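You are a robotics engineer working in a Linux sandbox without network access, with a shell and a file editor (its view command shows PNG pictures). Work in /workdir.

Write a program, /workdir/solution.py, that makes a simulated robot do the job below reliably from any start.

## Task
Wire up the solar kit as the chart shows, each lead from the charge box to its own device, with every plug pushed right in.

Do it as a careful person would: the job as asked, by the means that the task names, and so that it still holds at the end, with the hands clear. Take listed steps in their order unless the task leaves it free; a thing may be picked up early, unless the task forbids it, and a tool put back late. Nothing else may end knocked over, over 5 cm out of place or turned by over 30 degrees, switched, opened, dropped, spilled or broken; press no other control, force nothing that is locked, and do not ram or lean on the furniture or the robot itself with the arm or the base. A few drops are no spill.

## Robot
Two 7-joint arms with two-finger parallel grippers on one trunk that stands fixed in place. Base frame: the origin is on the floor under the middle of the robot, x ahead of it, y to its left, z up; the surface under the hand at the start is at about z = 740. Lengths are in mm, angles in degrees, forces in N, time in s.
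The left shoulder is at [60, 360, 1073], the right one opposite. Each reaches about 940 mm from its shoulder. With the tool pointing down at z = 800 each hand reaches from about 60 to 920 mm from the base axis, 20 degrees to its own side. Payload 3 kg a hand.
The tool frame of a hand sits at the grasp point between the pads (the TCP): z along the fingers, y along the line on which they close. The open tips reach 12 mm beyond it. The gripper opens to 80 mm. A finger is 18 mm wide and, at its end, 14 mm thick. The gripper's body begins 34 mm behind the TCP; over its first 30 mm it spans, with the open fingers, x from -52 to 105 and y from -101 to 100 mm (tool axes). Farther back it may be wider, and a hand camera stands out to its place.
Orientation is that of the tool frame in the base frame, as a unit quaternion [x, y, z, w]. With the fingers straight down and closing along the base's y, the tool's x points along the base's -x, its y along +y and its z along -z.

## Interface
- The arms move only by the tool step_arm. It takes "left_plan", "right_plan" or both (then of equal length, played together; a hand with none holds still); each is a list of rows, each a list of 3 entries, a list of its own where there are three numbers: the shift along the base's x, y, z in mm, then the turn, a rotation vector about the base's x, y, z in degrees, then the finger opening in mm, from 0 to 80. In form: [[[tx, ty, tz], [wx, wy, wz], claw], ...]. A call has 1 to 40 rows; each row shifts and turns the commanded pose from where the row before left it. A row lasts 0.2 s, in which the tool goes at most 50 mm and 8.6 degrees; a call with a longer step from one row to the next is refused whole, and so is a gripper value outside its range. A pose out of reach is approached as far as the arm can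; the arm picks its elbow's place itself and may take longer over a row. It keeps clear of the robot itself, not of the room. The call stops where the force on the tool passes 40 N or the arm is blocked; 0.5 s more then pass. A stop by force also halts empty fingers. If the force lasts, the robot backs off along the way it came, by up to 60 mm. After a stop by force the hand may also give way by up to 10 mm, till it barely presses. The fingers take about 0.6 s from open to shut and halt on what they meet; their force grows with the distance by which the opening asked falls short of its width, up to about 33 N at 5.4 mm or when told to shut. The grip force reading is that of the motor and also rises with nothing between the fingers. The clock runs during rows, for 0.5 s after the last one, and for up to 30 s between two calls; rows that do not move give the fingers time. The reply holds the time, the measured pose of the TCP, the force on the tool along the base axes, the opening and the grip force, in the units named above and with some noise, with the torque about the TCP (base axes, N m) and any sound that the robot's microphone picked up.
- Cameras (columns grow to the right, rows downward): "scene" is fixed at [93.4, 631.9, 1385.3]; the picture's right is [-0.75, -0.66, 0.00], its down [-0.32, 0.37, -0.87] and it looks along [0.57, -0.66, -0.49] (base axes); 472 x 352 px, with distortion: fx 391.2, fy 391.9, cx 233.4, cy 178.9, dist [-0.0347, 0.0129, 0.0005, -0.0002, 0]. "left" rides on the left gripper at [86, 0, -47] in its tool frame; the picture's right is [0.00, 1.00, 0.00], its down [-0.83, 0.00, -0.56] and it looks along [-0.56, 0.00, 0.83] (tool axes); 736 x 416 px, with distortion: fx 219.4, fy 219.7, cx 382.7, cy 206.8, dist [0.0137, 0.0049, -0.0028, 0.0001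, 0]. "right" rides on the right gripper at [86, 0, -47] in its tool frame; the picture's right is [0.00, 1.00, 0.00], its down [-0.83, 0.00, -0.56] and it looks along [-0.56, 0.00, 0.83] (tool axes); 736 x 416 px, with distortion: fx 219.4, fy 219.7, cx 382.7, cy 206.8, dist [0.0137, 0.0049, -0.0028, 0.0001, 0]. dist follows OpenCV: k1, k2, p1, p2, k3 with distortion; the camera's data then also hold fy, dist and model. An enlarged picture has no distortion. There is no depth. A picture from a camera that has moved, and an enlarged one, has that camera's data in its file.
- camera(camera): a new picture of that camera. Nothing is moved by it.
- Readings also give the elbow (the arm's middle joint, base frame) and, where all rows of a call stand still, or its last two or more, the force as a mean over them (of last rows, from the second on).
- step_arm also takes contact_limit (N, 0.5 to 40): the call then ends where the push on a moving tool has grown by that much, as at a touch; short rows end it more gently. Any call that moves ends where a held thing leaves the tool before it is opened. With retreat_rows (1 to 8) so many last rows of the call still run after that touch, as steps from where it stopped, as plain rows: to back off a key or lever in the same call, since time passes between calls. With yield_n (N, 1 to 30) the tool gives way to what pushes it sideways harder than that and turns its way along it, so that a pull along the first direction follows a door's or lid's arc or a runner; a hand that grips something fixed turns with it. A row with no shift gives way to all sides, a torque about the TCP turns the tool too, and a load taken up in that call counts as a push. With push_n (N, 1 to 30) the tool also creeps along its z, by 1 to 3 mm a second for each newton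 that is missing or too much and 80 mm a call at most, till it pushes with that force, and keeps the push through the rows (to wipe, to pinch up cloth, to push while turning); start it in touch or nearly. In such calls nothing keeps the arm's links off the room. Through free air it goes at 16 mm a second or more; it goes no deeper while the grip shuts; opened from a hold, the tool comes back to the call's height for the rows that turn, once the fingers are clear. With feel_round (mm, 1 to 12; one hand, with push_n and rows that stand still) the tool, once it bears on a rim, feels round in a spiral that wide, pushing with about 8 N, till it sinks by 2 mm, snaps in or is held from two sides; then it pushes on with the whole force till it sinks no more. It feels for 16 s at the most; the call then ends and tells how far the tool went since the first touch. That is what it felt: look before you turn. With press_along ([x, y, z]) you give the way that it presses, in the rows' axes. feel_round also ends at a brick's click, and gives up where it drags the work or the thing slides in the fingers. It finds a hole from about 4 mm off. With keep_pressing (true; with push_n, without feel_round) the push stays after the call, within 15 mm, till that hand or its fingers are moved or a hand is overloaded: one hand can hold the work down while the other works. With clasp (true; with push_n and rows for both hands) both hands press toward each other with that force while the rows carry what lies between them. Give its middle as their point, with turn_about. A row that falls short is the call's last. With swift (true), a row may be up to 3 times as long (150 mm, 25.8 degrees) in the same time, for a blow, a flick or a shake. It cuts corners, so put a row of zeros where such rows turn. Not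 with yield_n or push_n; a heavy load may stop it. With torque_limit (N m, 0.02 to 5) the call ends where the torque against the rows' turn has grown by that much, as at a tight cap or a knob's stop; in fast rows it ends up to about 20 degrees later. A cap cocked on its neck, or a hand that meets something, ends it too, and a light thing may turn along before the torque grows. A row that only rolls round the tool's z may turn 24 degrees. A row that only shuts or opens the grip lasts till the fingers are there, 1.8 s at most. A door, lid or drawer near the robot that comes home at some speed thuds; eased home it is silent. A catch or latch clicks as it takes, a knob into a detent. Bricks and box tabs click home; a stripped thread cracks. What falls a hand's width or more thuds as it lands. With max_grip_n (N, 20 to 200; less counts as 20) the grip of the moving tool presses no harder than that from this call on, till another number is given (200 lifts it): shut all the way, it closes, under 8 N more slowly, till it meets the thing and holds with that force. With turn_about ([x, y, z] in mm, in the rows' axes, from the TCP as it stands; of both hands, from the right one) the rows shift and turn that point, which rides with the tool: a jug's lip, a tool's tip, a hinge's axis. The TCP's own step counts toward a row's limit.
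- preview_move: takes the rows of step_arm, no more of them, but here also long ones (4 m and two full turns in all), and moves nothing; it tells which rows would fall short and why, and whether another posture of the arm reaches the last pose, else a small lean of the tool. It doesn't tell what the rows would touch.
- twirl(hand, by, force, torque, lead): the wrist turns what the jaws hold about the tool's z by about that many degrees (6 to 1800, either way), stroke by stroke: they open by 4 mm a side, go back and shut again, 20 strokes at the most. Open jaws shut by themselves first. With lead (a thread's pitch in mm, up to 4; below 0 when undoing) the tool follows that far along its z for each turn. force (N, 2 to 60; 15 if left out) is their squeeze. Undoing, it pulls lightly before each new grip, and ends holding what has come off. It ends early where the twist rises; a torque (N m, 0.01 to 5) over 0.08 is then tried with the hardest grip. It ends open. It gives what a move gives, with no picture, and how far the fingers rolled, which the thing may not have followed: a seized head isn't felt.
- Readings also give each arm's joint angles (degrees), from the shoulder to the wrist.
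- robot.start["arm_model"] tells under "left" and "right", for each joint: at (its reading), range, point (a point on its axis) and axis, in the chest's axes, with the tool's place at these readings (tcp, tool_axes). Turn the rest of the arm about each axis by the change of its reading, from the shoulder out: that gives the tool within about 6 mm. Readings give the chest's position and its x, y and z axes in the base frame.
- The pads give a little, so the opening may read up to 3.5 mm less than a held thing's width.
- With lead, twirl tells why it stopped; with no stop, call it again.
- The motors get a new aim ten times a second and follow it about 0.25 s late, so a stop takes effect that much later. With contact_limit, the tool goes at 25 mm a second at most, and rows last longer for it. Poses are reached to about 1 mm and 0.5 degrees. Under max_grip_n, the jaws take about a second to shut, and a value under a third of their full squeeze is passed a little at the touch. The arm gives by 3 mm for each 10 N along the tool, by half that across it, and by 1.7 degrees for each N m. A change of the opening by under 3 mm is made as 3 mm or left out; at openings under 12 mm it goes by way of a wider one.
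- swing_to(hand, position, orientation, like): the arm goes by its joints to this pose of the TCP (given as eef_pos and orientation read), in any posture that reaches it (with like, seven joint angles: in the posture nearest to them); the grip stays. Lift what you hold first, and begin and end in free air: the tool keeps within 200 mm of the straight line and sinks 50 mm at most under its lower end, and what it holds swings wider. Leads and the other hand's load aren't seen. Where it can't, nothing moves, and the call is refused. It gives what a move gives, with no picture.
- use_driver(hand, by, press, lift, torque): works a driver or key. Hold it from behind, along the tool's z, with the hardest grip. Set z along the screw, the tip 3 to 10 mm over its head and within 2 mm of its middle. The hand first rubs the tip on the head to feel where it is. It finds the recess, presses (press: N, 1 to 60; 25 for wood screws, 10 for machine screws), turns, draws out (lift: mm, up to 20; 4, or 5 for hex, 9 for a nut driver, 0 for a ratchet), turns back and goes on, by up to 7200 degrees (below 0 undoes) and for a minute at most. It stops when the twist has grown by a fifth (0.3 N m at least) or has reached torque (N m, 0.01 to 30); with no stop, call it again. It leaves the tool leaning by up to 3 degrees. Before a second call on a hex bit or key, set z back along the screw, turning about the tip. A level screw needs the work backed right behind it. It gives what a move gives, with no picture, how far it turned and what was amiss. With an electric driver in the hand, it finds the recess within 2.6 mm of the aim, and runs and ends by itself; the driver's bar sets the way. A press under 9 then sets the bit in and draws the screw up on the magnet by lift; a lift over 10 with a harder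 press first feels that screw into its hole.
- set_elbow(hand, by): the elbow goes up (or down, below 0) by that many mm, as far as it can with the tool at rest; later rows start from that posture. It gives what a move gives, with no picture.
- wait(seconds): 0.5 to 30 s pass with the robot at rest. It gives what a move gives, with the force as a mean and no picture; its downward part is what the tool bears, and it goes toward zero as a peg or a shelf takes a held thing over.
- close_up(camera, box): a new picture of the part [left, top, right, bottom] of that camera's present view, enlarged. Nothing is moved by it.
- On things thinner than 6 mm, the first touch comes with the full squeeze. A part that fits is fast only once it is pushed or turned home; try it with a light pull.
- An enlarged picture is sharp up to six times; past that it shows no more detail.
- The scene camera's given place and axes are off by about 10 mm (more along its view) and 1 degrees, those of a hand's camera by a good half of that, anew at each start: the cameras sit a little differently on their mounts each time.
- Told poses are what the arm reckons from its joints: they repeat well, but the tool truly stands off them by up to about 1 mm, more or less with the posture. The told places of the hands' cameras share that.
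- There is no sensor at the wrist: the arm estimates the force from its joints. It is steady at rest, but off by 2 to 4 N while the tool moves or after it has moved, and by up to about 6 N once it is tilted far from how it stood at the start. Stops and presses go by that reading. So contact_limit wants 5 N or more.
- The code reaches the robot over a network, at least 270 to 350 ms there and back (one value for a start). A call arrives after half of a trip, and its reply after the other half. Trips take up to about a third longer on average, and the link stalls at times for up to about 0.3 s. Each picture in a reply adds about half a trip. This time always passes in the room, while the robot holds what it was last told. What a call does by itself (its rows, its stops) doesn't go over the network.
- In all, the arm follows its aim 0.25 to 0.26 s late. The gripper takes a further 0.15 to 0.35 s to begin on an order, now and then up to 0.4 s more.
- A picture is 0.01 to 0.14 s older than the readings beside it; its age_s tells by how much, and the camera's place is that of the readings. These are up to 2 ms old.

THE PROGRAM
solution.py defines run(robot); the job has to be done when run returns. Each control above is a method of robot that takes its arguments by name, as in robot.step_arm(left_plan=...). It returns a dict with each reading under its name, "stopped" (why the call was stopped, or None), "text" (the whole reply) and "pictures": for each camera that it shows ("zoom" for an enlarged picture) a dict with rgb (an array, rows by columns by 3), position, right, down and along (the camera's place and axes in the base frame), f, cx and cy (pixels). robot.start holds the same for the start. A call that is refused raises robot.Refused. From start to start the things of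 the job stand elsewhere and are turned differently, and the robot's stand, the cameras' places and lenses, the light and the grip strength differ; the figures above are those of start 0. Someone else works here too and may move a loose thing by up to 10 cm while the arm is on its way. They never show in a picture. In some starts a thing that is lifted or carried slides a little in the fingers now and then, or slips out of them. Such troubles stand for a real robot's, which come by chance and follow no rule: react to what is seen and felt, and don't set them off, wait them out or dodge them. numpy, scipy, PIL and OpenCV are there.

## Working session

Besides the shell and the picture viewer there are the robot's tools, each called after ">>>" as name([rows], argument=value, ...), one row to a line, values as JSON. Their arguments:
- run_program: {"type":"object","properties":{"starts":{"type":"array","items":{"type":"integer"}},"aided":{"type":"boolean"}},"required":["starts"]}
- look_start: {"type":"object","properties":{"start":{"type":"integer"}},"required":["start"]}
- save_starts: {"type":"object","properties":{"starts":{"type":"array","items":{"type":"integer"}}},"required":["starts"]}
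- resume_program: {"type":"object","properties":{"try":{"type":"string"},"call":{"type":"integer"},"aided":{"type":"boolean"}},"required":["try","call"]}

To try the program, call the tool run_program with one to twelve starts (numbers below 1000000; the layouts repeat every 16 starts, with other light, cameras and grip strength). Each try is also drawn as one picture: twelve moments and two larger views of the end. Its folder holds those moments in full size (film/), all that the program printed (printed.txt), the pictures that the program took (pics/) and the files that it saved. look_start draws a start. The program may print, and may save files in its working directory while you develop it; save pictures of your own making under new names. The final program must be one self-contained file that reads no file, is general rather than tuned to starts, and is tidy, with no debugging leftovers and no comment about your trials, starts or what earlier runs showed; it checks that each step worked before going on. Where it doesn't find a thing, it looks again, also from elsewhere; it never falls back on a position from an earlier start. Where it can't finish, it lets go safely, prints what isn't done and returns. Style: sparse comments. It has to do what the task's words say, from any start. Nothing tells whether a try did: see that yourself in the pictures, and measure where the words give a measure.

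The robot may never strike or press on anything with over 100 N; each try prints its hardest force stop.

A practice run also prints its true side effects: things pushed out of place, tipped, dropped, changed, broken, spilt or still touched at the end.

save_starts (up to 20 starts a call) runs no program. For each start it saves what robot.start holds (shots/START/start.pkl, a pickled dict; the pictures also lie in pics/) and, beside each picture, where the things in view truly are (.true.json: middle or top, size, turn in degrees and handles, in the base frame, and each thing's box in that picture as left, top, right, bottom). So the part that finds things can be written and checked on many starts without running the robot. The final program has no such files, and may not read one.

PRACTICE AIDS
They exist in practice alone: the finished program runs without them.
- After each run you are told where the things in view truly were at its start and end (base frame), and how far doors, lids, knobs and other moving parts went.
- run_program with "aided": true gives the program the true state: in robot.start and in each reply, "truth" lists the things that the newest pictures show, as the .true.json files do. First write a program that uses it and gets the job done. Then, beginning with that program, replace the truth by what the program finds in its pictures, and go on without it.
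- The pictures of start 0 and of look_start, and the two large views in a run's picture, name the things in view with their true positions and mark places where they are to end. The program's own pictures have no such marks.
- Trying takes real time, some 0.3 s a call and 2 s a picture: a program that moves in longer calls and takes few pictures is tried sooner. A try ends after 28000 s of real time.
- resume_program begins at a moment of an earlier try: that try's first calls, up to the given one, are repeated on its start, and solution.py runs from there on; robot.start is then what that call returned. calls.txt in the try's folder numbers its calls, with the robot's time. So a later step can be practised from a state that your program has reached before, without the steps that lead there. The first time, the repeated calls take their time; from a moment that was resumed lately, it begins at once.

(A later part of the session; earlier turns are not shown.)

```bash
cd /workdir && cat src/c_sight.py src/d_plan.py
```

```text
# ---- the leads ----

TIP_LIKENESS, SHADOW_LIKENESS = {"white": 0.4}, {"black": 0.5}


def body_half(colour):
    return np.array([15.0, 9.0, 6.0] if colour in FLAT else [15.0, 7.0, 7.0])


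class Plug:
    """A plug in the kit's frame: x, y, z of its body's middle, then yaw, pitch and roll. Its own x is its tip's way."""

    def __init__(self, colour, pose):
        self.colour, self.pose, self.half = colour, np.array(pose, float), body_half(colour)
        self.at, self.yaw = self.pose[:3], wrap(self.pose[3])
        self.axes = Rotation.from_euler("ZYX", self.pose[3:], degrees=True).as_matrix()
        self.score, self.cord = 0.0, np.zeros((0, 3))
        trust = ramp(self.at[2] - self.half[2], 0.3, 1.0)
        self.raised, self.sag = trust * (self.at[2] - self.half[2]), trust * self.pose[4]

    def overlaps(self, other):
        ends = 16 * abs(self.axes[:, 0] @ other.axes[:, 0])
        return (abs((other.at - self.at) @ self.axes) < self.half + other.half + (ends, -2.5, -5)).all()

    def outline(self, eye, rays):
        """How much of each ray's pixel the body with its sleeve, and the metal tip, cover."""
        eye, rays = (eye - self.at) @ self.axes, rays @ self.axes
        j, k = [1, 2, 0], [2, 0, 1]
        a, b = rays[:, j], rays[:, k]
        length = np.hypot(a, b) + 1e-9
        a, b = a / length, b / length

        def cover(x, half, radius):
            o, h = eye - X * x, np.subtract(half, radius)
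            gaps = abs(o[j] * b - o[k] * a) - h[j] * abs(b) - h[k] * abs(a)
            return 0.5 - 0.5 * np.tanh((gaps.max(1) - radius) / 1.0)

        tip = (5, 6, 2.3) if self.colour in FLAT else (5, 2.7, 2.7)
        body, tip = np.maximum(cover(0, self.half, 2.2), cover(-19, (6, 3.7, 3.7), 3.0)), cover(20, tip, 1.5)
        return (body * (1 - tip), tip) if eye[0] > 15 else (body, tip * (1 - body))

    def points(self):
        body = np.mgrid[-1:1:7j, -1:1:3j, -1:1:3j].reshape(3, -1).T * self.half
        ends = [[x, y, z] for x in (-24, -20, 20, 24) for y in (-3.5, 3.5) for z in (-2, 3)]
        return self.at + np.vstack([body, ends]) @ self.axes.T


class Shot:
    """A view of the table in the kit's frame, with each pixel's likeness to the colours of the leads."""

    def __init__(self, view, kit):
        self.view, self.kit, self.eye = view, kit, kit.local(view.at)
        v, u = np.indices(view.rgb.shape[:2], np.float32)
        self.rays = np.dstack([u - view.middle[0], v - view.middle[1], u * 0 + view.f]) @ (view.axes.T @ kit.axes)
        x, y = (self.eye[i] + self.rays[..., i] * self.eye[2] / np.maximum(-self.rays[..., 2], 1e-3) for i in (0, 1))
        self.within_edges = (x > 4 - TABLE_DEPTH) & (abs(y) < TABLE_HALF_WIDTH - 4)
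        self.on_table = self.within_edges & (x < -17)
        level = np.log(cv2.GaussianBlur(view.rgb.astype(np.float32), (0, 0), 0.6) + 8)
        table = self.table_level(level)
        unshaded = cv2.blur(cv2.morphologyEx(table, cv2.MORPH_CLOSE, np.ones((21, 21))), (5, 5))
        self.masks = self.colours(*(level - cv2.resize(t, level.shape[1::-1]) for t in (table, unshaded)))

    def table_level(self, level):
        """The bare table's colour at each pixel, shadows included."""
        small, bare = level[2::4, 2::4], self.on_table[2::4, 2::4]
        table = np.median(small[bare], 0)
        for size, spread in ((15, 9.0), (9, 0.3)):
            off = small - table
            bare = bare & (np.ptp(off, axis=2) < 0.22) & (abs(off.mean(2)) < spread)
            nearest = ndimage.distance_transform_edt(~bare, return_distances=False, return_indices=True)
            table = cv2.medianBlur(((small[tuple(nearest)] - 2) * 70 + 0.5).astype(np.uint8), size) / 70 + 2
        return cv2.blur(table.astype(np.float32), (3, 3))

    def colours(self, off, off_unshaded):
        light, a, b = off.mean(2), off[..., 0] - off[..., 1], (off[..., 0] + off[..., 1]) / 2 - off[..., 2]
        hue, strength = np.degrees(np.arctan2(b, a)), np.hypot(a, b)
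        grey = ramp(strength, 0.3, 0.15)
        masks = {"white": ramp(light, 0.05, 0.45) * grey,
                 "black": ramp(off_unshaded.mean(2), -0.1, -0.65) * grey * self.on_table}
        for colour, (middle, width, full) in HUES.items():
            masks[colour] = ramp(strength, 0.15 * full, full) * ramp(abs(wrap(hue - middle)), width + 8, width)
        return {colour: mask * self.within_edges for colour, mask in masks.items()}

    def window(self, plug):
        corners = self.view.project(self.kit.base(around(plug.at, (32, 32, 10))))
        low, high = np.maximum(corners.min(0), 0).astype(int), np.maximum(corners.max(0), 0).astype(int)
        return np.s_[low[1]:high[1], low[0]:high[0]]

    def without(self, plugs, colour):
        mask = self.masks[colour].copy()
        for plug in plugs:
            window = self.window(plug)
            covered = np.max(plug.outline(self.eye, self.rays[window].reshape(-1, 3)), 0)
            mask[window] *= covered.reshape(mask[window].shape) < 0.02
        return mask


def fit_plug(plug, shots, known=()):
    """The pose near this one whose outline best matches the colour in all shots."""
    data = []
    for shot in shots:
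        window = shot.window(plug)
        rays = shot.rays[window].reshape(-1, 3)
        nearest = (plug.at - shot.eye) @ rays.T / (rays ** 2).sum(1)
        passing = (shot.eye + rays * nearest[:, None] - plug.at) @ plug.axes
        near = np.flatnonzero((abs(passing[:, 0]) < 28) & (np.hypot(passing[:, 1], passing[:, 2]) < 16))
        near = np.random.default_rng(0).permutation(near)[:900]
        masks = {colour: mask[window].ravel()[near] for colour, mask in shot.masks.items()}
        own = masks.pop(plug.colour)
        foreign = np.max([ramp(m, 0.75, 1.0) if colour == "black" else m for colour, m in masks.items()], 0)
        free = 1 - np.max([p.outline(shot.eye, rays[near])[0] for p in known] + [0 * own], 0)
        data.append((shot.eye, rays[near], own * free, 1 - foreign, free))

    def compare(trial):
        parts = []
        for eye, rays, own, clear, free in data:
            body, tip = trial.outline(eye, rays)
            parts.append([body * free, tip, own, clear])
        return np.hstack(parts)

    def misfit(pose):
        trial = Plug(plug.colour, pose)
        body, tip, own, weight = compare(trial)
        expected = body + TIP_LIKENESS.get(plug.colour, 0) * tip + SHADOW_LIKENESS.get(plug.colour, 0) * (1 - body - tip)
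        sunk = max(abs(trial.axes[2]) @ (trial.half - 2.2) + 2.2 - pose[2], 0)
        return np.r_[(pose - plug.pose) / (6, 6, 5, 30, 10, 5), 5 * sunk, (expected - own) * weight]

    fit = least_squares(misfit, plug.pose, method="lm", x_scale=(1, 1, 1, 4, 4, 6), ftol=2e-3, max_nfev=70)
    found = Plug(plug.colour, fit.x)
    body, tip, own, weight = compare(found)
    inside, outside = body * weight, (1 - body + (8 if plug.colour in FLAT else 0) * tip) * weight
    found.score = inside @ own / (inside.sum() + 20) - outside @ own / (outside.sum() + 20)
    return found


class Scene:
    """The loose plugs and the cords on the table, from shots taken from several places."""
    CELL = 2.0
    LOW, HIGH = np.arange(2.0, 18, 3), np.arange(21.0, 58, 4)

    def __init__(self, shots, middle, half, loose):
        self.shots, self.middle, self.half = shots, middle, half
        self.corner = middle - 1.35 * half
        self.shape = tuple(int(size / self.CELL) for size in np.minimum(middle + 1.35 * half, (-10, np.inf)) - self.corner)
        self.plugs, self.cords = [], {}
        for colour in PAINT:
            hull = self.hull([shot.masks[colour] for shot in shots], self.LOW)
            plugs = self.find_plugs(colour, hull, loose[colour])
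            likeness, height = self.cord_map(colour, plugs)
            for plug in plugs:
                plug.cord = self.follow_cord(plug, likeness, height)[0]
            self.plugs += plugs
            self.cords[colour] = self.ridge(likeness, height, 0.7 if colour == "black" else 0.35)

    def grid(self, kit, z):
        return kit.base([*self.corner, z]), kit.axes[:, 1] * self.CELL, kit.axes[:, 0] * self.CELL

    def hull(self, masks, heights):
        """How far all shots agree on the colour, for each place at each height."""
        return np.min([[shot.view.warp(mask, *self.grid(shot.kit, z), self.shape) for z in heights]
                       for shot, mask in zip(self.shots, masks)], 0)

    def find_plugs(self, colour, hull, count):
        yaws = np.arange(0, 180, 15.0)
        u, v = np.mgrid[-21:22:3, -12:13:3].reshape(2, -1)
        width = body_half(colour)[1]
        solid = (abs(u) < 15) & (abs(v) < width)
        empty = (abs(u) > 15) & (abs(v) > 4) | (abs(v) > width)
        weights = solid / solid.sum() - 0.7 * empty / empty.sum()
        offsets = np.stack([turn(Z, yaw)[:2, :2] @ [u, v] for yaw in yaws], 1) / self.CELL
        guesses = []
        for z, layer in zip(self.LOW[2::2], hull[2::2]):
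            thick = cv2.blur(layer, (5, 5))
            for cell in np.argwhere(thick > 0.45)[:1000 * count]:
                scores = ndimage.map_coordinates(layer, offsets + cell[:, None, None], order=1) @ weights
                guesses.append((scores.max() - z / 100, [*(self.corner + cell * self.CELL), z, yaws[scores.argmax()], 0, 0]))
        plugs, tried = [], []
        for _, pose in sorted(guesses, reverse=True):
            if len(plugs) == count or len(tried) > count + 1:
                break
            if not any((abs((pose[:3] - p.at) @ p.axes)[:2] < (20, 11)).all() for p in tried):
                tried.append(self.either_way(Plug(colour, pose), plugs, hull[:3].max(0)))
                if tried[-1].score > 0.42 and not any(plug.overlaps(tried[-1]) for plug in self.plugs + plugs):
                    plugs.append(tried[-1])
        return plugs

    def either_way(self, guess, known, likeness):
        """Fits the plug both ways round and keeps the way that has its cord behind it."""
        ahead = fit_plug(guess, self.shots, known)
        back = fit_plug(Plug(guess.colour, [*ahead.at, ahead.yaw + 180, 0, 0]), self.shots, known)
        merits = [plug.score + 0.2 * self.follow_cord(plug, likeness, likeness, 10)[1] for plug in (ahead, back)]
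        ahead.other = back.other = abs(merits[0] - merits[1])  #DBG
        return ahead if merits[0] > merits[1] else back

    def cord_map(self, colour, plugs):
        """Seen from above: how like this cord each place is, and at what height."""
        masks = [shot.without(plugs, colour) for shot in self.shots]
        low = self.hull(masks, self.LOW)
        lying = cv2.dilate(low[0], np.ones((3, 3)))
        for shot, mask in zip(self.shots, masks):
            onto_picture = shot.view.homography(*self.grid(shot.kit, self.LOW[0]))
            mask *= cv2.warpPerspective(lying, onto_picture, mask.shape[::-1]) < 0.35
        hull = np.vstack([low, self.hull(masks, self.HIGH)])
        level = np.argmax([cv2.GaussianBlur(layer ** 2, (0, 0), 1.5) for layer in hull], 0)
        return np.take_along_axis(hull, level[None], 0)[0], np.r_[self.LOW, self.HIGH][level]

    def ridge(self, likeness, height, least):
        found = (likeness > least) & (likeness > 0.8 * cv2.dilate(likeness, np.ones((3, 3))))
        found &= likeness - cv2.morphologyEx(likeness, cv2.MORPH_OPEN, np.ones((7, 7))) > 0.3
        points = np.c_[self.corner + np.argwhere(found) * self.CELL, np.where(height > 6, height, 2)[found]]
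        return points[(points[:, 0] < -18) & (points[:, 0] < -0.6 * points[:, 2])]

    def follow_cord(self, plug, likeness, height, steps=50):
        """Points 5 mm apart along the cord from the plug's sleeve on, and how plain it was to see."""
        point, yaw, path, total = (plug.at - plug.axes[:, 0] * 25)[:2], plug.yaw + 180, [], 0.0
        bends = np.arange(-36, 37, 4.0)
        while len(path) < steps:
            ways = np.stack([np.cos(np.radians(yaw + bends)), np.sin(np.radians(yaw + bends))])
            cells = ((point - self.corner)[:, None, None] + ways[..., None] * np.arange(3, 22, 2.0)) / self.CELL
            scores = ndimage.map_coordinates(likeness, cells, order=1).mean(1) - abs(bends) / 400
            best = scores.argmax()
            if scores[best] < 0.12 and len(path) > 3:
                break
            point, yaw, total = point + ways[:, best] * 5, yaw + bends[best], total + scores[best]
            path.append([*point, np.median(ndimage.map_coordinates(height, cells[:, best, :3], order=0))])
        return np.array(path), total / steps


# ---- ways to get at a plug ----

FINGER = 14.5
HAND_PARTS = [((0, 0, -72), (18, 101, 38)), ((-35, 0, -62), (17, 45, 17)), ((69, 0, -72), (19, 30, 25)),
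              ((77, 0, -82), (28, 30, 20)), ((0, 0, -190), (50, 50, 80))]
HAND_CORNERS = np.vstack([around(*part) for part in HAND_PARTS])


def tip_drop(tilt):
    """How far the fingers reach below the TCP."""
    return 12 * np.cos(np.radians(tilt)) + 9 * abs(np.sin(np.radians(tilt)))


def hand_reach(yaw, tilt):
    """How far the hand stands out from the TCP towards the devices."""
    return (HAND_CORNERS @ tool(yaw, tilt)[0]).max()


def hand_gaps(q):
    return np.min([(abs(q - centre) - half).max(-1) for centre, half in HAND_PARTS], 0)


def distances(points, others):
    return cKDTree(others).query(points)[0] if len(others) else np.full(np.shape(points)[:-1], np.inf)


@dataclass(eq=False)
class Socket:
    """The radio is the tallest thing in the row: the hand must lean back further and hold the plug shorter there."""
    colour: str
    owner: str
    at: np.ndarray
    filled: bool = False

    def __post_init__(self):
        self.tilt, self.set_back = (31.0, 11.0) if self.owner == "radio" else (28.0, 8.0)
        self.plug = Plug(self.colour, [*(self.at - X * 15.5), 0, 0, 0])

    def shows_empty(self, view, kit):
        return find_plate(view, kit.base(self.at), kit.yaw, self.colour in FLAT, pale=self.owner == "lamp") is not None

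    def bars(self, plug):
        """Whether a plug seated here would keep the hand from that loose one."""
        nearest = -hand_reach(plug.yaw, 28) - 4
        poses = [([min(plug.at[0], nearest), plug.at[1], 16], tool(plug.yaw, 28))]
        if plug.at[0] > nearest:
            poses.append((plug.at - heading(plug.yaw) * 10 + (16, 0, 15), tool(0, 30)))
        return any(hand_gaps((self.plug.points() - at) @ R).min() < 7 for at, R in poses)


@dataclass(eq=False)
class Move:
    """A way to get at a plug: where the hand goes down, in the kit's frame, and what it does from there."""
    kind: str
    plug: Plug
    at: np.ndarray
    yaw: float
    tilt: float
    opening: float
    cost: float
    widths: tuple = (0.0, 0.0)
    behind: float = 0.0
    twist: float = 0.0
    arm: Arm = None
    socket: Socket = None
    lane: np.ndarray = None

    def wall_gap(self):
        return -self.at[0] - hand_reach(self.yaw, self.tilt)


class Surroundings:
    """Everything on the table but one plug and the first stretch of its cord."""

    def __init__(self, scene, plug, sockets):
        self.scene, self.plug = scene, plug
        self.fast_ends = [s.at for s in sockets if s.filled and s.colour == plug.colour]
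        self.others = [p for p in scene.plugs if p is not plug]
        seated = [socket.plug for socket in sockets if socket.filled]
        other_end = [p.cord[:5] for p in self.others if p.colour == plug.colour]
        self.solid = np.vstack([p.points() for p in self.others + seated] + other_end + [np.zeros((0, 3))])
        own = np.vstack([plug.at - plug.axes[:, 0] * 25, plug.cord[:32]])
        self.cords = np.vstack([points[distances(points[:, :2], own[:, :2]) > 5] if colour == plug.colour else points
                                for colour, points in scene.cords.items()])
        for other in scene.plugs:
            q = (self.cords - other.at) @ other.axes
            glint = (abs(q - (21, 0, 0)) < (7, other.half[1] - 1, 7)).all(1)
            self.cords = self.cords[~glint & ~(abs(q + (0, 0, 4)) < other.half + (1, 0.5, 0)).all(1)]
        drawn_out = Plug(plug.colour, [-122, *plug.pose[1:]])
        self.open_ground = -158 if any(s.filled and s.bars(drawn_out) for s in sockets) else -122

    def hindrance(self, move):
        """A cost for all that the hand would meet or pinch on its way down."""
        R, cost = tool(move.yaw, move.tilt), 0.0
        for points, size, many, weights in ((self.solid, 1.5, 2, (14, 14)), (self.cords, 2.5, 10, (8, 0.6))):
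            points = points[(abs(points - move.at) < 135).all(1)]
            q = (points - move.at - np.array([0, 8, 16, 30, 45])[:, None, None] * Z) @ R
            flare = 0.6 * np.clip(-4 - q[..., 2], 0, 24)
            fingers = np.max([abs(q[..., 0]) - 9, abs(q[..., 1]) - move.opening / 2 - FINGER - flare, q[..., 2] - 12], 0)
            for gaps, weight in zip((fingers, hand_gaps(q)), weights):
                cost += weight * np.tanh(ramp(gaps.min(0), size, size - 3).sum() / many)
        return cost

    def crossed(self, start, end):
        """Whether a cord lies across this stretch of the plug's length."""
        q = (self.cords - self.plug.at) @ self.plug.axes
        return np.sum((q[:, 0] > start) & (q[:, 0] < end) & (abs(q[:, 1]) < 14) & (q[:, 2] > 3)) > 4

    def in_lane(self):
        """The plugs that lie where this one has to be drawn out, and whether cords lie there."""
        x, y, _ = self.plug.at - heading(self.plug.yaw) * 8
        cords = (abs(self.cords[:, 1] - y) < 25) & (self.cords[:, 0] > self.open_ground - 26) & (self.cords[:, 0] < x - 8)
        return [p for p in self.others if abs(p.at[1] - y) < 48 and self.open_ground - 26 < p.at[0] < x], cords.sum() > 10

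    def takes(self, socket):
        """The grip that plugs in: by the rear of the body, with the hand leaning back from the socket."""
        plug, width = self.plug, 2 * self.plug.half[1]
        widest = 18.0 if plug.raised > 1 else width
        tilt, set_back = min(socket.tilt - plug.sag, 35), np.interp(plug.sag, (-8, -2), (13, socket.set_back))
        at = plug.at - heading(plug.yaw) * set_back
        at[2] = tip_drop(tilt) + 1.2 + max(plug.raised + 8 * np.sin(np.radians(plug.sag)), 0)
        askew = 6 * (ramp(plug.sag, -6, -14) + ramp(plug.sag, 18, 28) + ramp(plug.raised, 7, 14))
        for slack, cost in ((9, 0.0), (5, 0.6)):
            yield Move("plug in", plug, at, plug.yaw, tilt, widest + slack, cost + askew,
                       (width - 2.5, widest + 1), set_back, socket=socket)

    def holds(self):
        """Grips that will do to lay the plug elsewhere: by its body, sleeve or tip, or by its cord."""
        plug, width = self.plug, 2 * self.plug.half[1]
        spots = []
        for along, size, cost in ((0, width, 0.0), (-8, width, 0.1), (8, width, 0.3), (-27.5, 9, 0.8), (27.5, 12, 2.0)):
            point = plug.at + plug.axes[:, 0] * along
            for floor, high in ((max(point[2] - 5, 2.6), 0.0), (max(point[2] - 3, 5.5), 0.5)):
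                spots += [(point, plug.yaw, floor, size + slack, -along, cost + high + tight)
                          for slack, tight in ((10, 0.0), (5, 0.7))]
        for i in range(1, min(len(plug.cord) - 1, 20), 2):
            way = plug.cord[i - 1] - plug.cord[i + 1]
            floor = max(plug.cord[i, 2] - 8, 1.0)
            spots.append((plug.cord[i], np.degrees(np.arctan2(way[1], way[0])), floor, 14, 30 + 5 * i, 2.5 + 0.25 * i))
        for point, yaw, floor, opening, behind, cost in spots:
            for tilt, twist in ((0, 0), (0, 180)) + ((20, 0), (20, 180), (20, 20), (20, -20)) * int(point[0] > -115):
                at = np.array([*point[:2], floor + tip_drop(tilt)]) - heading(yaw + twist) * tilt / 8
                skewed = twist % 180 != 0
                yield Move("lay aside", plug, at, yaw + twist, tilt, opening + 7 * skewed,
                           cost + tilt / 40 + 0.3 * (twist == 180) + skewed, (0.8, width + 5), behind, twist)

    def rakes(self):
        """Shut fingers go down behind a plug that lies too near the devices for a grip, and draw it out."""
        plug, points = self.plug, self.plug.points()
        for along, cost in ((-8, 0.0), (0, 0.3), (-16, 0.3), (10, 1.0)):
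            point = plug.at + plug.axes[:, 0] * along
            far_side = points[abs(points[:, 1] - point[1]) < FINGER + 2, 0].max()
            for tilt in (18, 30, 35):
                heel = np.array([9, 0, 12]) @ tool(0, tilt)[0]
                wanted = far_side - heel + 6 * np.tan(np.radians(tilt)) + 2.5
                at = np.array([min(wanted, -hand_reach(0, tilt) - 3), point[1], max(point[2] + 0.5, 6.5) + tip_drop(tilt)])
                short = wanted - at[0]
                yield Move("draw out", plug, at, 0.0, tilt, 0.0, 1.0 + cost + tilt / 60 + 0.03 * short ** 2)

    def resting_places(self, move, next_arm):
        """Poses (x, y, yaw) on open ground from which the next arm can take the plug, the best first."""
        plug = self.plug
        low = np.maximum(self.scene.middle - 0.9 * self.scene.half, (55 - TABLE_DEPTH, 65 - TABLE_HALF_WIDTH))
        high = np.minimum(self.scene.middle + 0.9 * self.scene.half, (-145, TABLE_HALF_WIDTH - 65))
        x, y, yaw = np.mgrid[high[0]:low[0]:-12, low[1]:high[1]:12, -120:121:15].reshape(3, -1)
        places, ways = np.c_[x, y], np.c_[np.cos(np.radians(yaw)), np.sin(np.radians(yaw))]
        cost = sum(weight * ramp(distances(places + ways * along, points[:, :2]), clear, 5) ** 1.5
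                   for along, points, clear, weight in ((-4, self.solid, 46, 30), (-4, self.cords, 38, 10),
                                                        (-55, self.solid, 28, 4), (-105, self.solid, 45, 4),
                                                        (-35, self.cords[self.cords[:, 2] > 25], 110, 8)))
        cord = plug.cord[:40]
        anchor = cord[-1, :2] + (cord[-1, :2] - cord[-4, :2]) / 3 * (40 - len(cord))
        pull = places - ways * 80 - anchor
        stretch = np.linalg.norm(pull, axis=1) - 145
        before, after = (np.degrees(np.arctan2(way[..., 1], way[..., 0])) for way in (plug.at[:2] - anchor, pull))
        bend = plug.yaw + wrap(before - plug.yaw) + wrap(after - before) - yaw
        cost += 3 * ramp(stretch, 0, -120) + 3 * ramp(stretch, 60, 260) + (bend / 110) ** 2
        trail = anchor + pull * np.linspace(0, 1, 12)[:, None, None]
        for other in self.others:
            cost += 1.5 * ramp(np.linalg.norm(trail - other.at[:2], axis=2).min(0), 45, 15)
        for end in self.fast_ends:
            cost += 20 * ramp(np.linalg.norm(places - ways * 80 - end[:2], axis=1), 380, 480)
        way_there = np.linalg.norm(places - plug.at[:2], axis=1)
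        cost += way_there / 150 + 3 * ramp(way_there + abs(wrap(yaw - plug.yaw)), 50, 20)
        hands, arm = places - ways * move.behind, move.arm
        cost += 10 * ramp(x - 80 * ways[:, 0], 40 - TABLE_DEPTH, -TABLE_DEPTH)
        cost += arm.strain(np.c_[hands, 0 * x], yaw + move.twist, move.tilt)
        cost += 20 * (abs(arm.unwound(yaw + move.twist) - arm.unwound(move.yaw) - yaw + plug.yaw) > 180)
        cost += 6 * ramp(y * next_arm.side, -120, -520)
        cost += np.max([next_arm.strain(np.c_[places, 0 * x], yaw + spring_back)
                        for spring_back in (0.3 * bend + 12 * next_arm.side, np.clip(bend, -35, 35))], 0)
        return np.c_[x, y, yaw][np.argsort(cost)]
```

```bash
cd /workdir && cat src/e_hands.py
```

```text
# ---- the handling ----

TURNING_LINE = -145.0
TOUCH = 8.0
HOIST_HEIGHT = 615.0


def route(arm, at, yaw, tilt, height):
    """Poses that lead to the given height before a place. All turning is done well away from the devices."""
    here, tilt = arm.place, min(tilt, 18)
    start = np.array([min(here[0], TURNING_LINE), here[1], here[2]])
    end = np.array([min(at[0], TURNING_LINE), at[1], height])
    return [(arm.kit.base(start), arm.axes), arm.halfway(start, end, yaw, tilt), arm.pose(end, yaw, tilt)]


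def way_to(move):
    arm = move.arm
    stand_off = X * max(15 - move.wall_gap(), 0)
    poses = [arm.pose(move.at + lift, move.yaw, move.tilt) for lift in (Z * 62 - stand_off, Z * 24 - stand_off, Z * 18, 0)]
    return route(arm, move.at, move.yaw, move.tilt, 115) + poses


def reach(arm, *poses, **options):
    if arm.go(*poses, **options) or not arm.is_at(*poses[-1]):
        raise Trouble(f"the {arm.name} hand was held up on its way")


def go_down(move, may_stop_short):
    arm, poses = move.arm, way_to(move)
    arm.opening = float(move.opening)
    reach(arm, *poses[:3], settle=1)
    reach(arm, *poses[3:5], step=22, spin=4, settle=2)
    arm.go(*poses[5:], step=3.5, contact_limit=TOUCH)
    if np.linalg.norm(arm.at - poses[-1][0]) > may_stop_short:
        raise Trouble("something lies under the fingers")


def check_grip(move):
    if not move.widths[0] <= move.arm.read("grip_width") <= move.widths[1]:
        raise Trouble(f"the {move.plug.colour} plug is not in the fingers as it should be")


def topple(move):
    """Rolls over a flat plug that stands on its edge: the shut fingers lean, bear on its far top edge and draw it along."""
    arm, tilt = move.arm, move.tilt if move.plug.at[0] > TURNING_LINE else 0
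    yaw = arm.kit.yaw + move.yaw
    away_from_devices = np.copysign(1, wrap(move.yaw))
    side = away_from_devices if move.at[0] > -230 else np.random.choice((-1, 1))
    across, R = heading(yaw + 90) * side, tool(yaw, tilt, -22 * side)
    on_top = arm.kit.base([*(move.at + heading(move.plug.yaw) * move.behind)[:2], tip_drop(tilt) + 16]) + across * 7
    reach(arm, (arm.at + Z * 32, arm.axes), (on_top + Z * 16, R), step=8, spin=5, settle=1)
    arm.grip(0)
    arm.go((on_top, R), step=2, contact_limit=TOUCH)
    arm.play(arm.still(2) + [[(across * 1.5).tolist(), [0.0] * 3, 0.0]] * 20, push_n=6, press_along=[0, 0, -1])


def pick_up(move, near, height):
    """Grips the plug, slides it out from under any cord and lifts it. Returns its tip in the tool's frame."""
    arm, plug = move.arm, move.plug
    go_down(move, 3.0 if move.socket else 5.5)
    width = arm.grip(0)
    if not move.widths[0] <= width <= move.widths[1]:
        arm.grip(move.opening)
        if plug.colour in FLAT and move.kind != "lay aside" and abs(move.behind) <= 11 and abs(width - 11.4) < 1.2:
            topple(move)
        raise Trouble(f"the fingers did not get the {plug.colour} plug as they should")
    tip = plug.at + heading(plug.yaw) * 25
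    tip[2] = plug.half[2] + plug.raised - 25 * np.sin(np.radians(plug.sag))
    tip = (tip - (arm.place + move.at) / 2) @ tool(move.yaw, move.tilt) * (1, 0, 1)
    stations = [arm.place + Z * 3]
    if near.crossed(-min(move.behind, 30), 27):
        stations.append(stations[0] - heading(plug.yaw) * 45 + Z * 3)
    elif move.behind < 0 and near.crossed(-20, -move.behind):
        stations.append(stations[0] + heading(plug.yaw) * 45 + Z * 3)
    stations.append(np.append((stations[-1] - heading(plug.yaw) * 15 * bool(move.socket))[:2], height))
    for station in stations:
        station[0] = min(station[0], max(stations[0][0], TURNING_LINE))
    reach(arm, *(arm.pose(p, move.yaw, move.tilt) for p in stations), step=14)
    check_grip(move)
    return tip


def carry(move, at, yaw, height, guarded):
    """Once other leads are fast a cord can snag, so the hand then goes slowly and stops at a pull."""
    options = {"contact_limit": TOUCH + 2} if guarded else {}
    reach(move.arm, *route(move.arm, at, yaw, move.tilt, height), step=18, spin=6, **options)
    check_grip(move)


def carrying_height(move):
    return 62 + 0.6 * max(move.behind - 30, 0)


def way_down(move, place):
    """The plug comes in nose first, so that its cord trails straight and does not turn it back."""
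    way, floor = heading(place[2]), tip_drop(move.tilt) + 2.6
    at = np.array([*place[:2], floor if move.behind > 45 else max(move.at[2] + min(5.5 - move.plug.raised, 1.8), floor)])
    at -= way * move.behind
    return [[*(at - way * 65)[:2], carrying_height(move)], at - way * 20 + Z * 18, at + Z * 10, at]


def unkink(move, near):
    """A kink behind the sleeve can hold a plug's nose up. With the nose tipped down, the cord's weight bends it back."""
    arm, at = move.arm, np.array([-200, move.at[1], 260])
    for end in near.fast_ends:
        at[1] = np.clip(at[1], end[1] - 300, end[1] + 300)
    level, tipped = arm.pose(at - Z * 130, move.yaw, 0), arm.pose(at, move.yaw, 50 if move.twist == 180 else -50)
    if arm.reaches(level, tipped):
        reach(arm, level, tipped, step=14, spin=5, settle=5)
        reach(arm, level, step=14, spin=5)


def lay_down(move, places, guarded):
    arm = move.arm
    for place in places[:400:40]:
        stations, yaw = way_down(move, place), place[2] + move.twist
        poses = [arm.pose(p, yaw, move.tilt) for p in stations]
        if arm.reaches(*route(arm, stations[0], yaw, move.tilt, stations[0][2]), *poses):
            dbg('place', place)  #DBG
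            carry(move, stations[0], yaw, stations[0][2], guarded)
            arm.go(*poses[1:], contact_limit=TOUCH)
            arm.grip(arm.read("grip_width") + 9)
            return
    raise Trouble("no place to lay the plug down")


def way_to_lane(move):
    """Stations (x, y, z, yaw, tilt) that hoist a lead clear of the table and pay it out along a lane, free plug first."""
    arm = move.arm
    start, end = move.lane if move.twist == 180 else move.lane[::-1]
    yaw = 0.87 * np.degrees(np.arctan2(end[1] - start[1], end[0] - start[0]))
    above = [min(move.at[0], TURNING_LINE), move.at[1], HOIST_HEIGHT]
    apex = arm.kit.local(arm.within_reach(*arm.pose(above, 0, 0))[0])
    first, last = arm.unwound(move.yaw), arm.unwound(yaw + move.twist)
    return np.array([[*above[:2], carrying_height(move), first, move.tilt], [*apex, first, 0], [*start, HOIST_HEIGHT, last, 0]]
                    + [[*at, last, move.tilt] for at in way_down(move, [*end, yaw])])


def eased(arm, start, end, rows):
    """Poses from one station to the next that gather and lose speed gently, so that a hanging lead does not swing."""
    shares = (1 - np.cos(np.linspace(0, np.pi, rows + 1)[1:, None])) / 2
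    return [arm.within_reach(*arm.pose(station[:3], *station[3:])) for station in start + (end - start) * shares]


def can_be_made(move):
    poses = way_to(move)
    if move.kind == "lay out":
        stations = way_to_lane(move)
        poses += [pose for start, end in zip(stations, stations[1:]) for pose in eased(move.arm, start, end, 2)]
    return move.arm.reaches(*poses)


def lay_out(move):
    arm, stations = move.arm, way_to_lane(move)
    reach(arm, arm.pose(stations[0, :3], *stations[0, 3:]), step=14)
    for start, end, rows in zip(stations, stations[1:], (30, 30, 38)):
        reach(arm, *eased(arm, start, end, rows))
        check_grip(move)
    arm.go(*(arm.pose(station[:3], *station[3:]) for station in stations[4:]), contact_limit=TOUCH)
    arm.grip(arm.read("grip_width") + 9)


def draw_out(move, near):
    arm = move.arm
    go_down(move, 9.0)
    goal = np.array([min(near.open_ground + 14, move.at[0] - 40), move.at[1], move.at[2] - tip_drop(move.tilt) + tip_drop(15)])
    reach(arm, arm.pose(move.at - X * 12, 0, move.tilt), arm.pose(goal, 0, 15), step=5, contact_limit=TOUCH + 4)
    arm.go(arm.pose(goal + (6, 0, 12), 0, 15), step=14)


def push_home(arm, rim, tip):
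    """Pushes until the plug snaps in. One that binds is rocked about its tip, with its tail at several heights."""
    def depth():
        return arm.kit.local(arm.at + arm.axes @ tip)[0] - rim

    ahead = arm.kit.axes[:, 0].tolist()
    if "snap" not in arm.heard:
        arm.play(arm.still(7), push_n=24, press_along=ahead)
    rocking = [[(sign * shift).tolist(), (sign * twist).tolist(), 0.0] for shift, twist in ((-0.5 * Z, -Y), (0.4 * Y, Z))
               for sign in (1, 0.5, -0.5, -1, -1, -0.5, 0.5, 1)]
    for lean in (0, 4, 4):
        if "snap" in arm.heard or depth() < 1.5:
            break
        leaning = [[[0.0] * 3, [0.0, -1.0, 0.0], 0.0]] * lean
        arm.play(arm.still(3) + leaning + rocking, push_n=29, press_along=ahead, turn_about=(arm.axes @ tip).tolist())
        dbg('NOTE lean%d' % lean); dbg_tip(_D['move'])  #DBG
    return "snap" in arm.heard


def plug_in(move, tip):
    arm, socket = move.arm, move.socket
    tilt = max(move.tilt + move.plug.sag, socket.tilt - 2) + (socket.colour in FLAT)
    at_rim = socket.at - tool(0, tilt) @ tip

    def pose(ahead, up=0):
        return arm.pose(at_rim + (ahead, 0, up), 0, tilt)

    reach(arm, pose(-45, 24), pose(-18), step=18, spin=4, settle=2)
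    dbg_held(move)  #DBG
    for spiral in (0, 4, 8):
        check_grip(move)
        if not arm.go(pose(-4), step=4, contact_limit=TOUCH, settle=1):
            arm.go(pose(9 if spiral == 0 else -1.5), step=1.5, contact_limit=6)
        dbg('depth', arm.place[0] - at_rim[0]); dbg_tip(move)  #DBG
        if spiral:
            arm.play(arm.still(10), push_n=22, press_along=arm.kit.axes[:, 0].tolist(), feel_round=spiral)
            dbg_tip(move)  #DBG
        if push_home(arm, socket.at[0], tip):
            socket.filled = True
            arm.grip(move.widths[1] + 7)
            dbg('seated', spiral, arm.place - at_rim); dbg_tip(move)  #DBG
            return
        dbg('not seated', arm.place - at_rim); dbg_tip(move)  #DBG
        arm.go((arm.kit.base(arm.place - X * 20), arm.axes), step=3, settle=1)
    reach(arm, pose(-45, 24), step=10)
```

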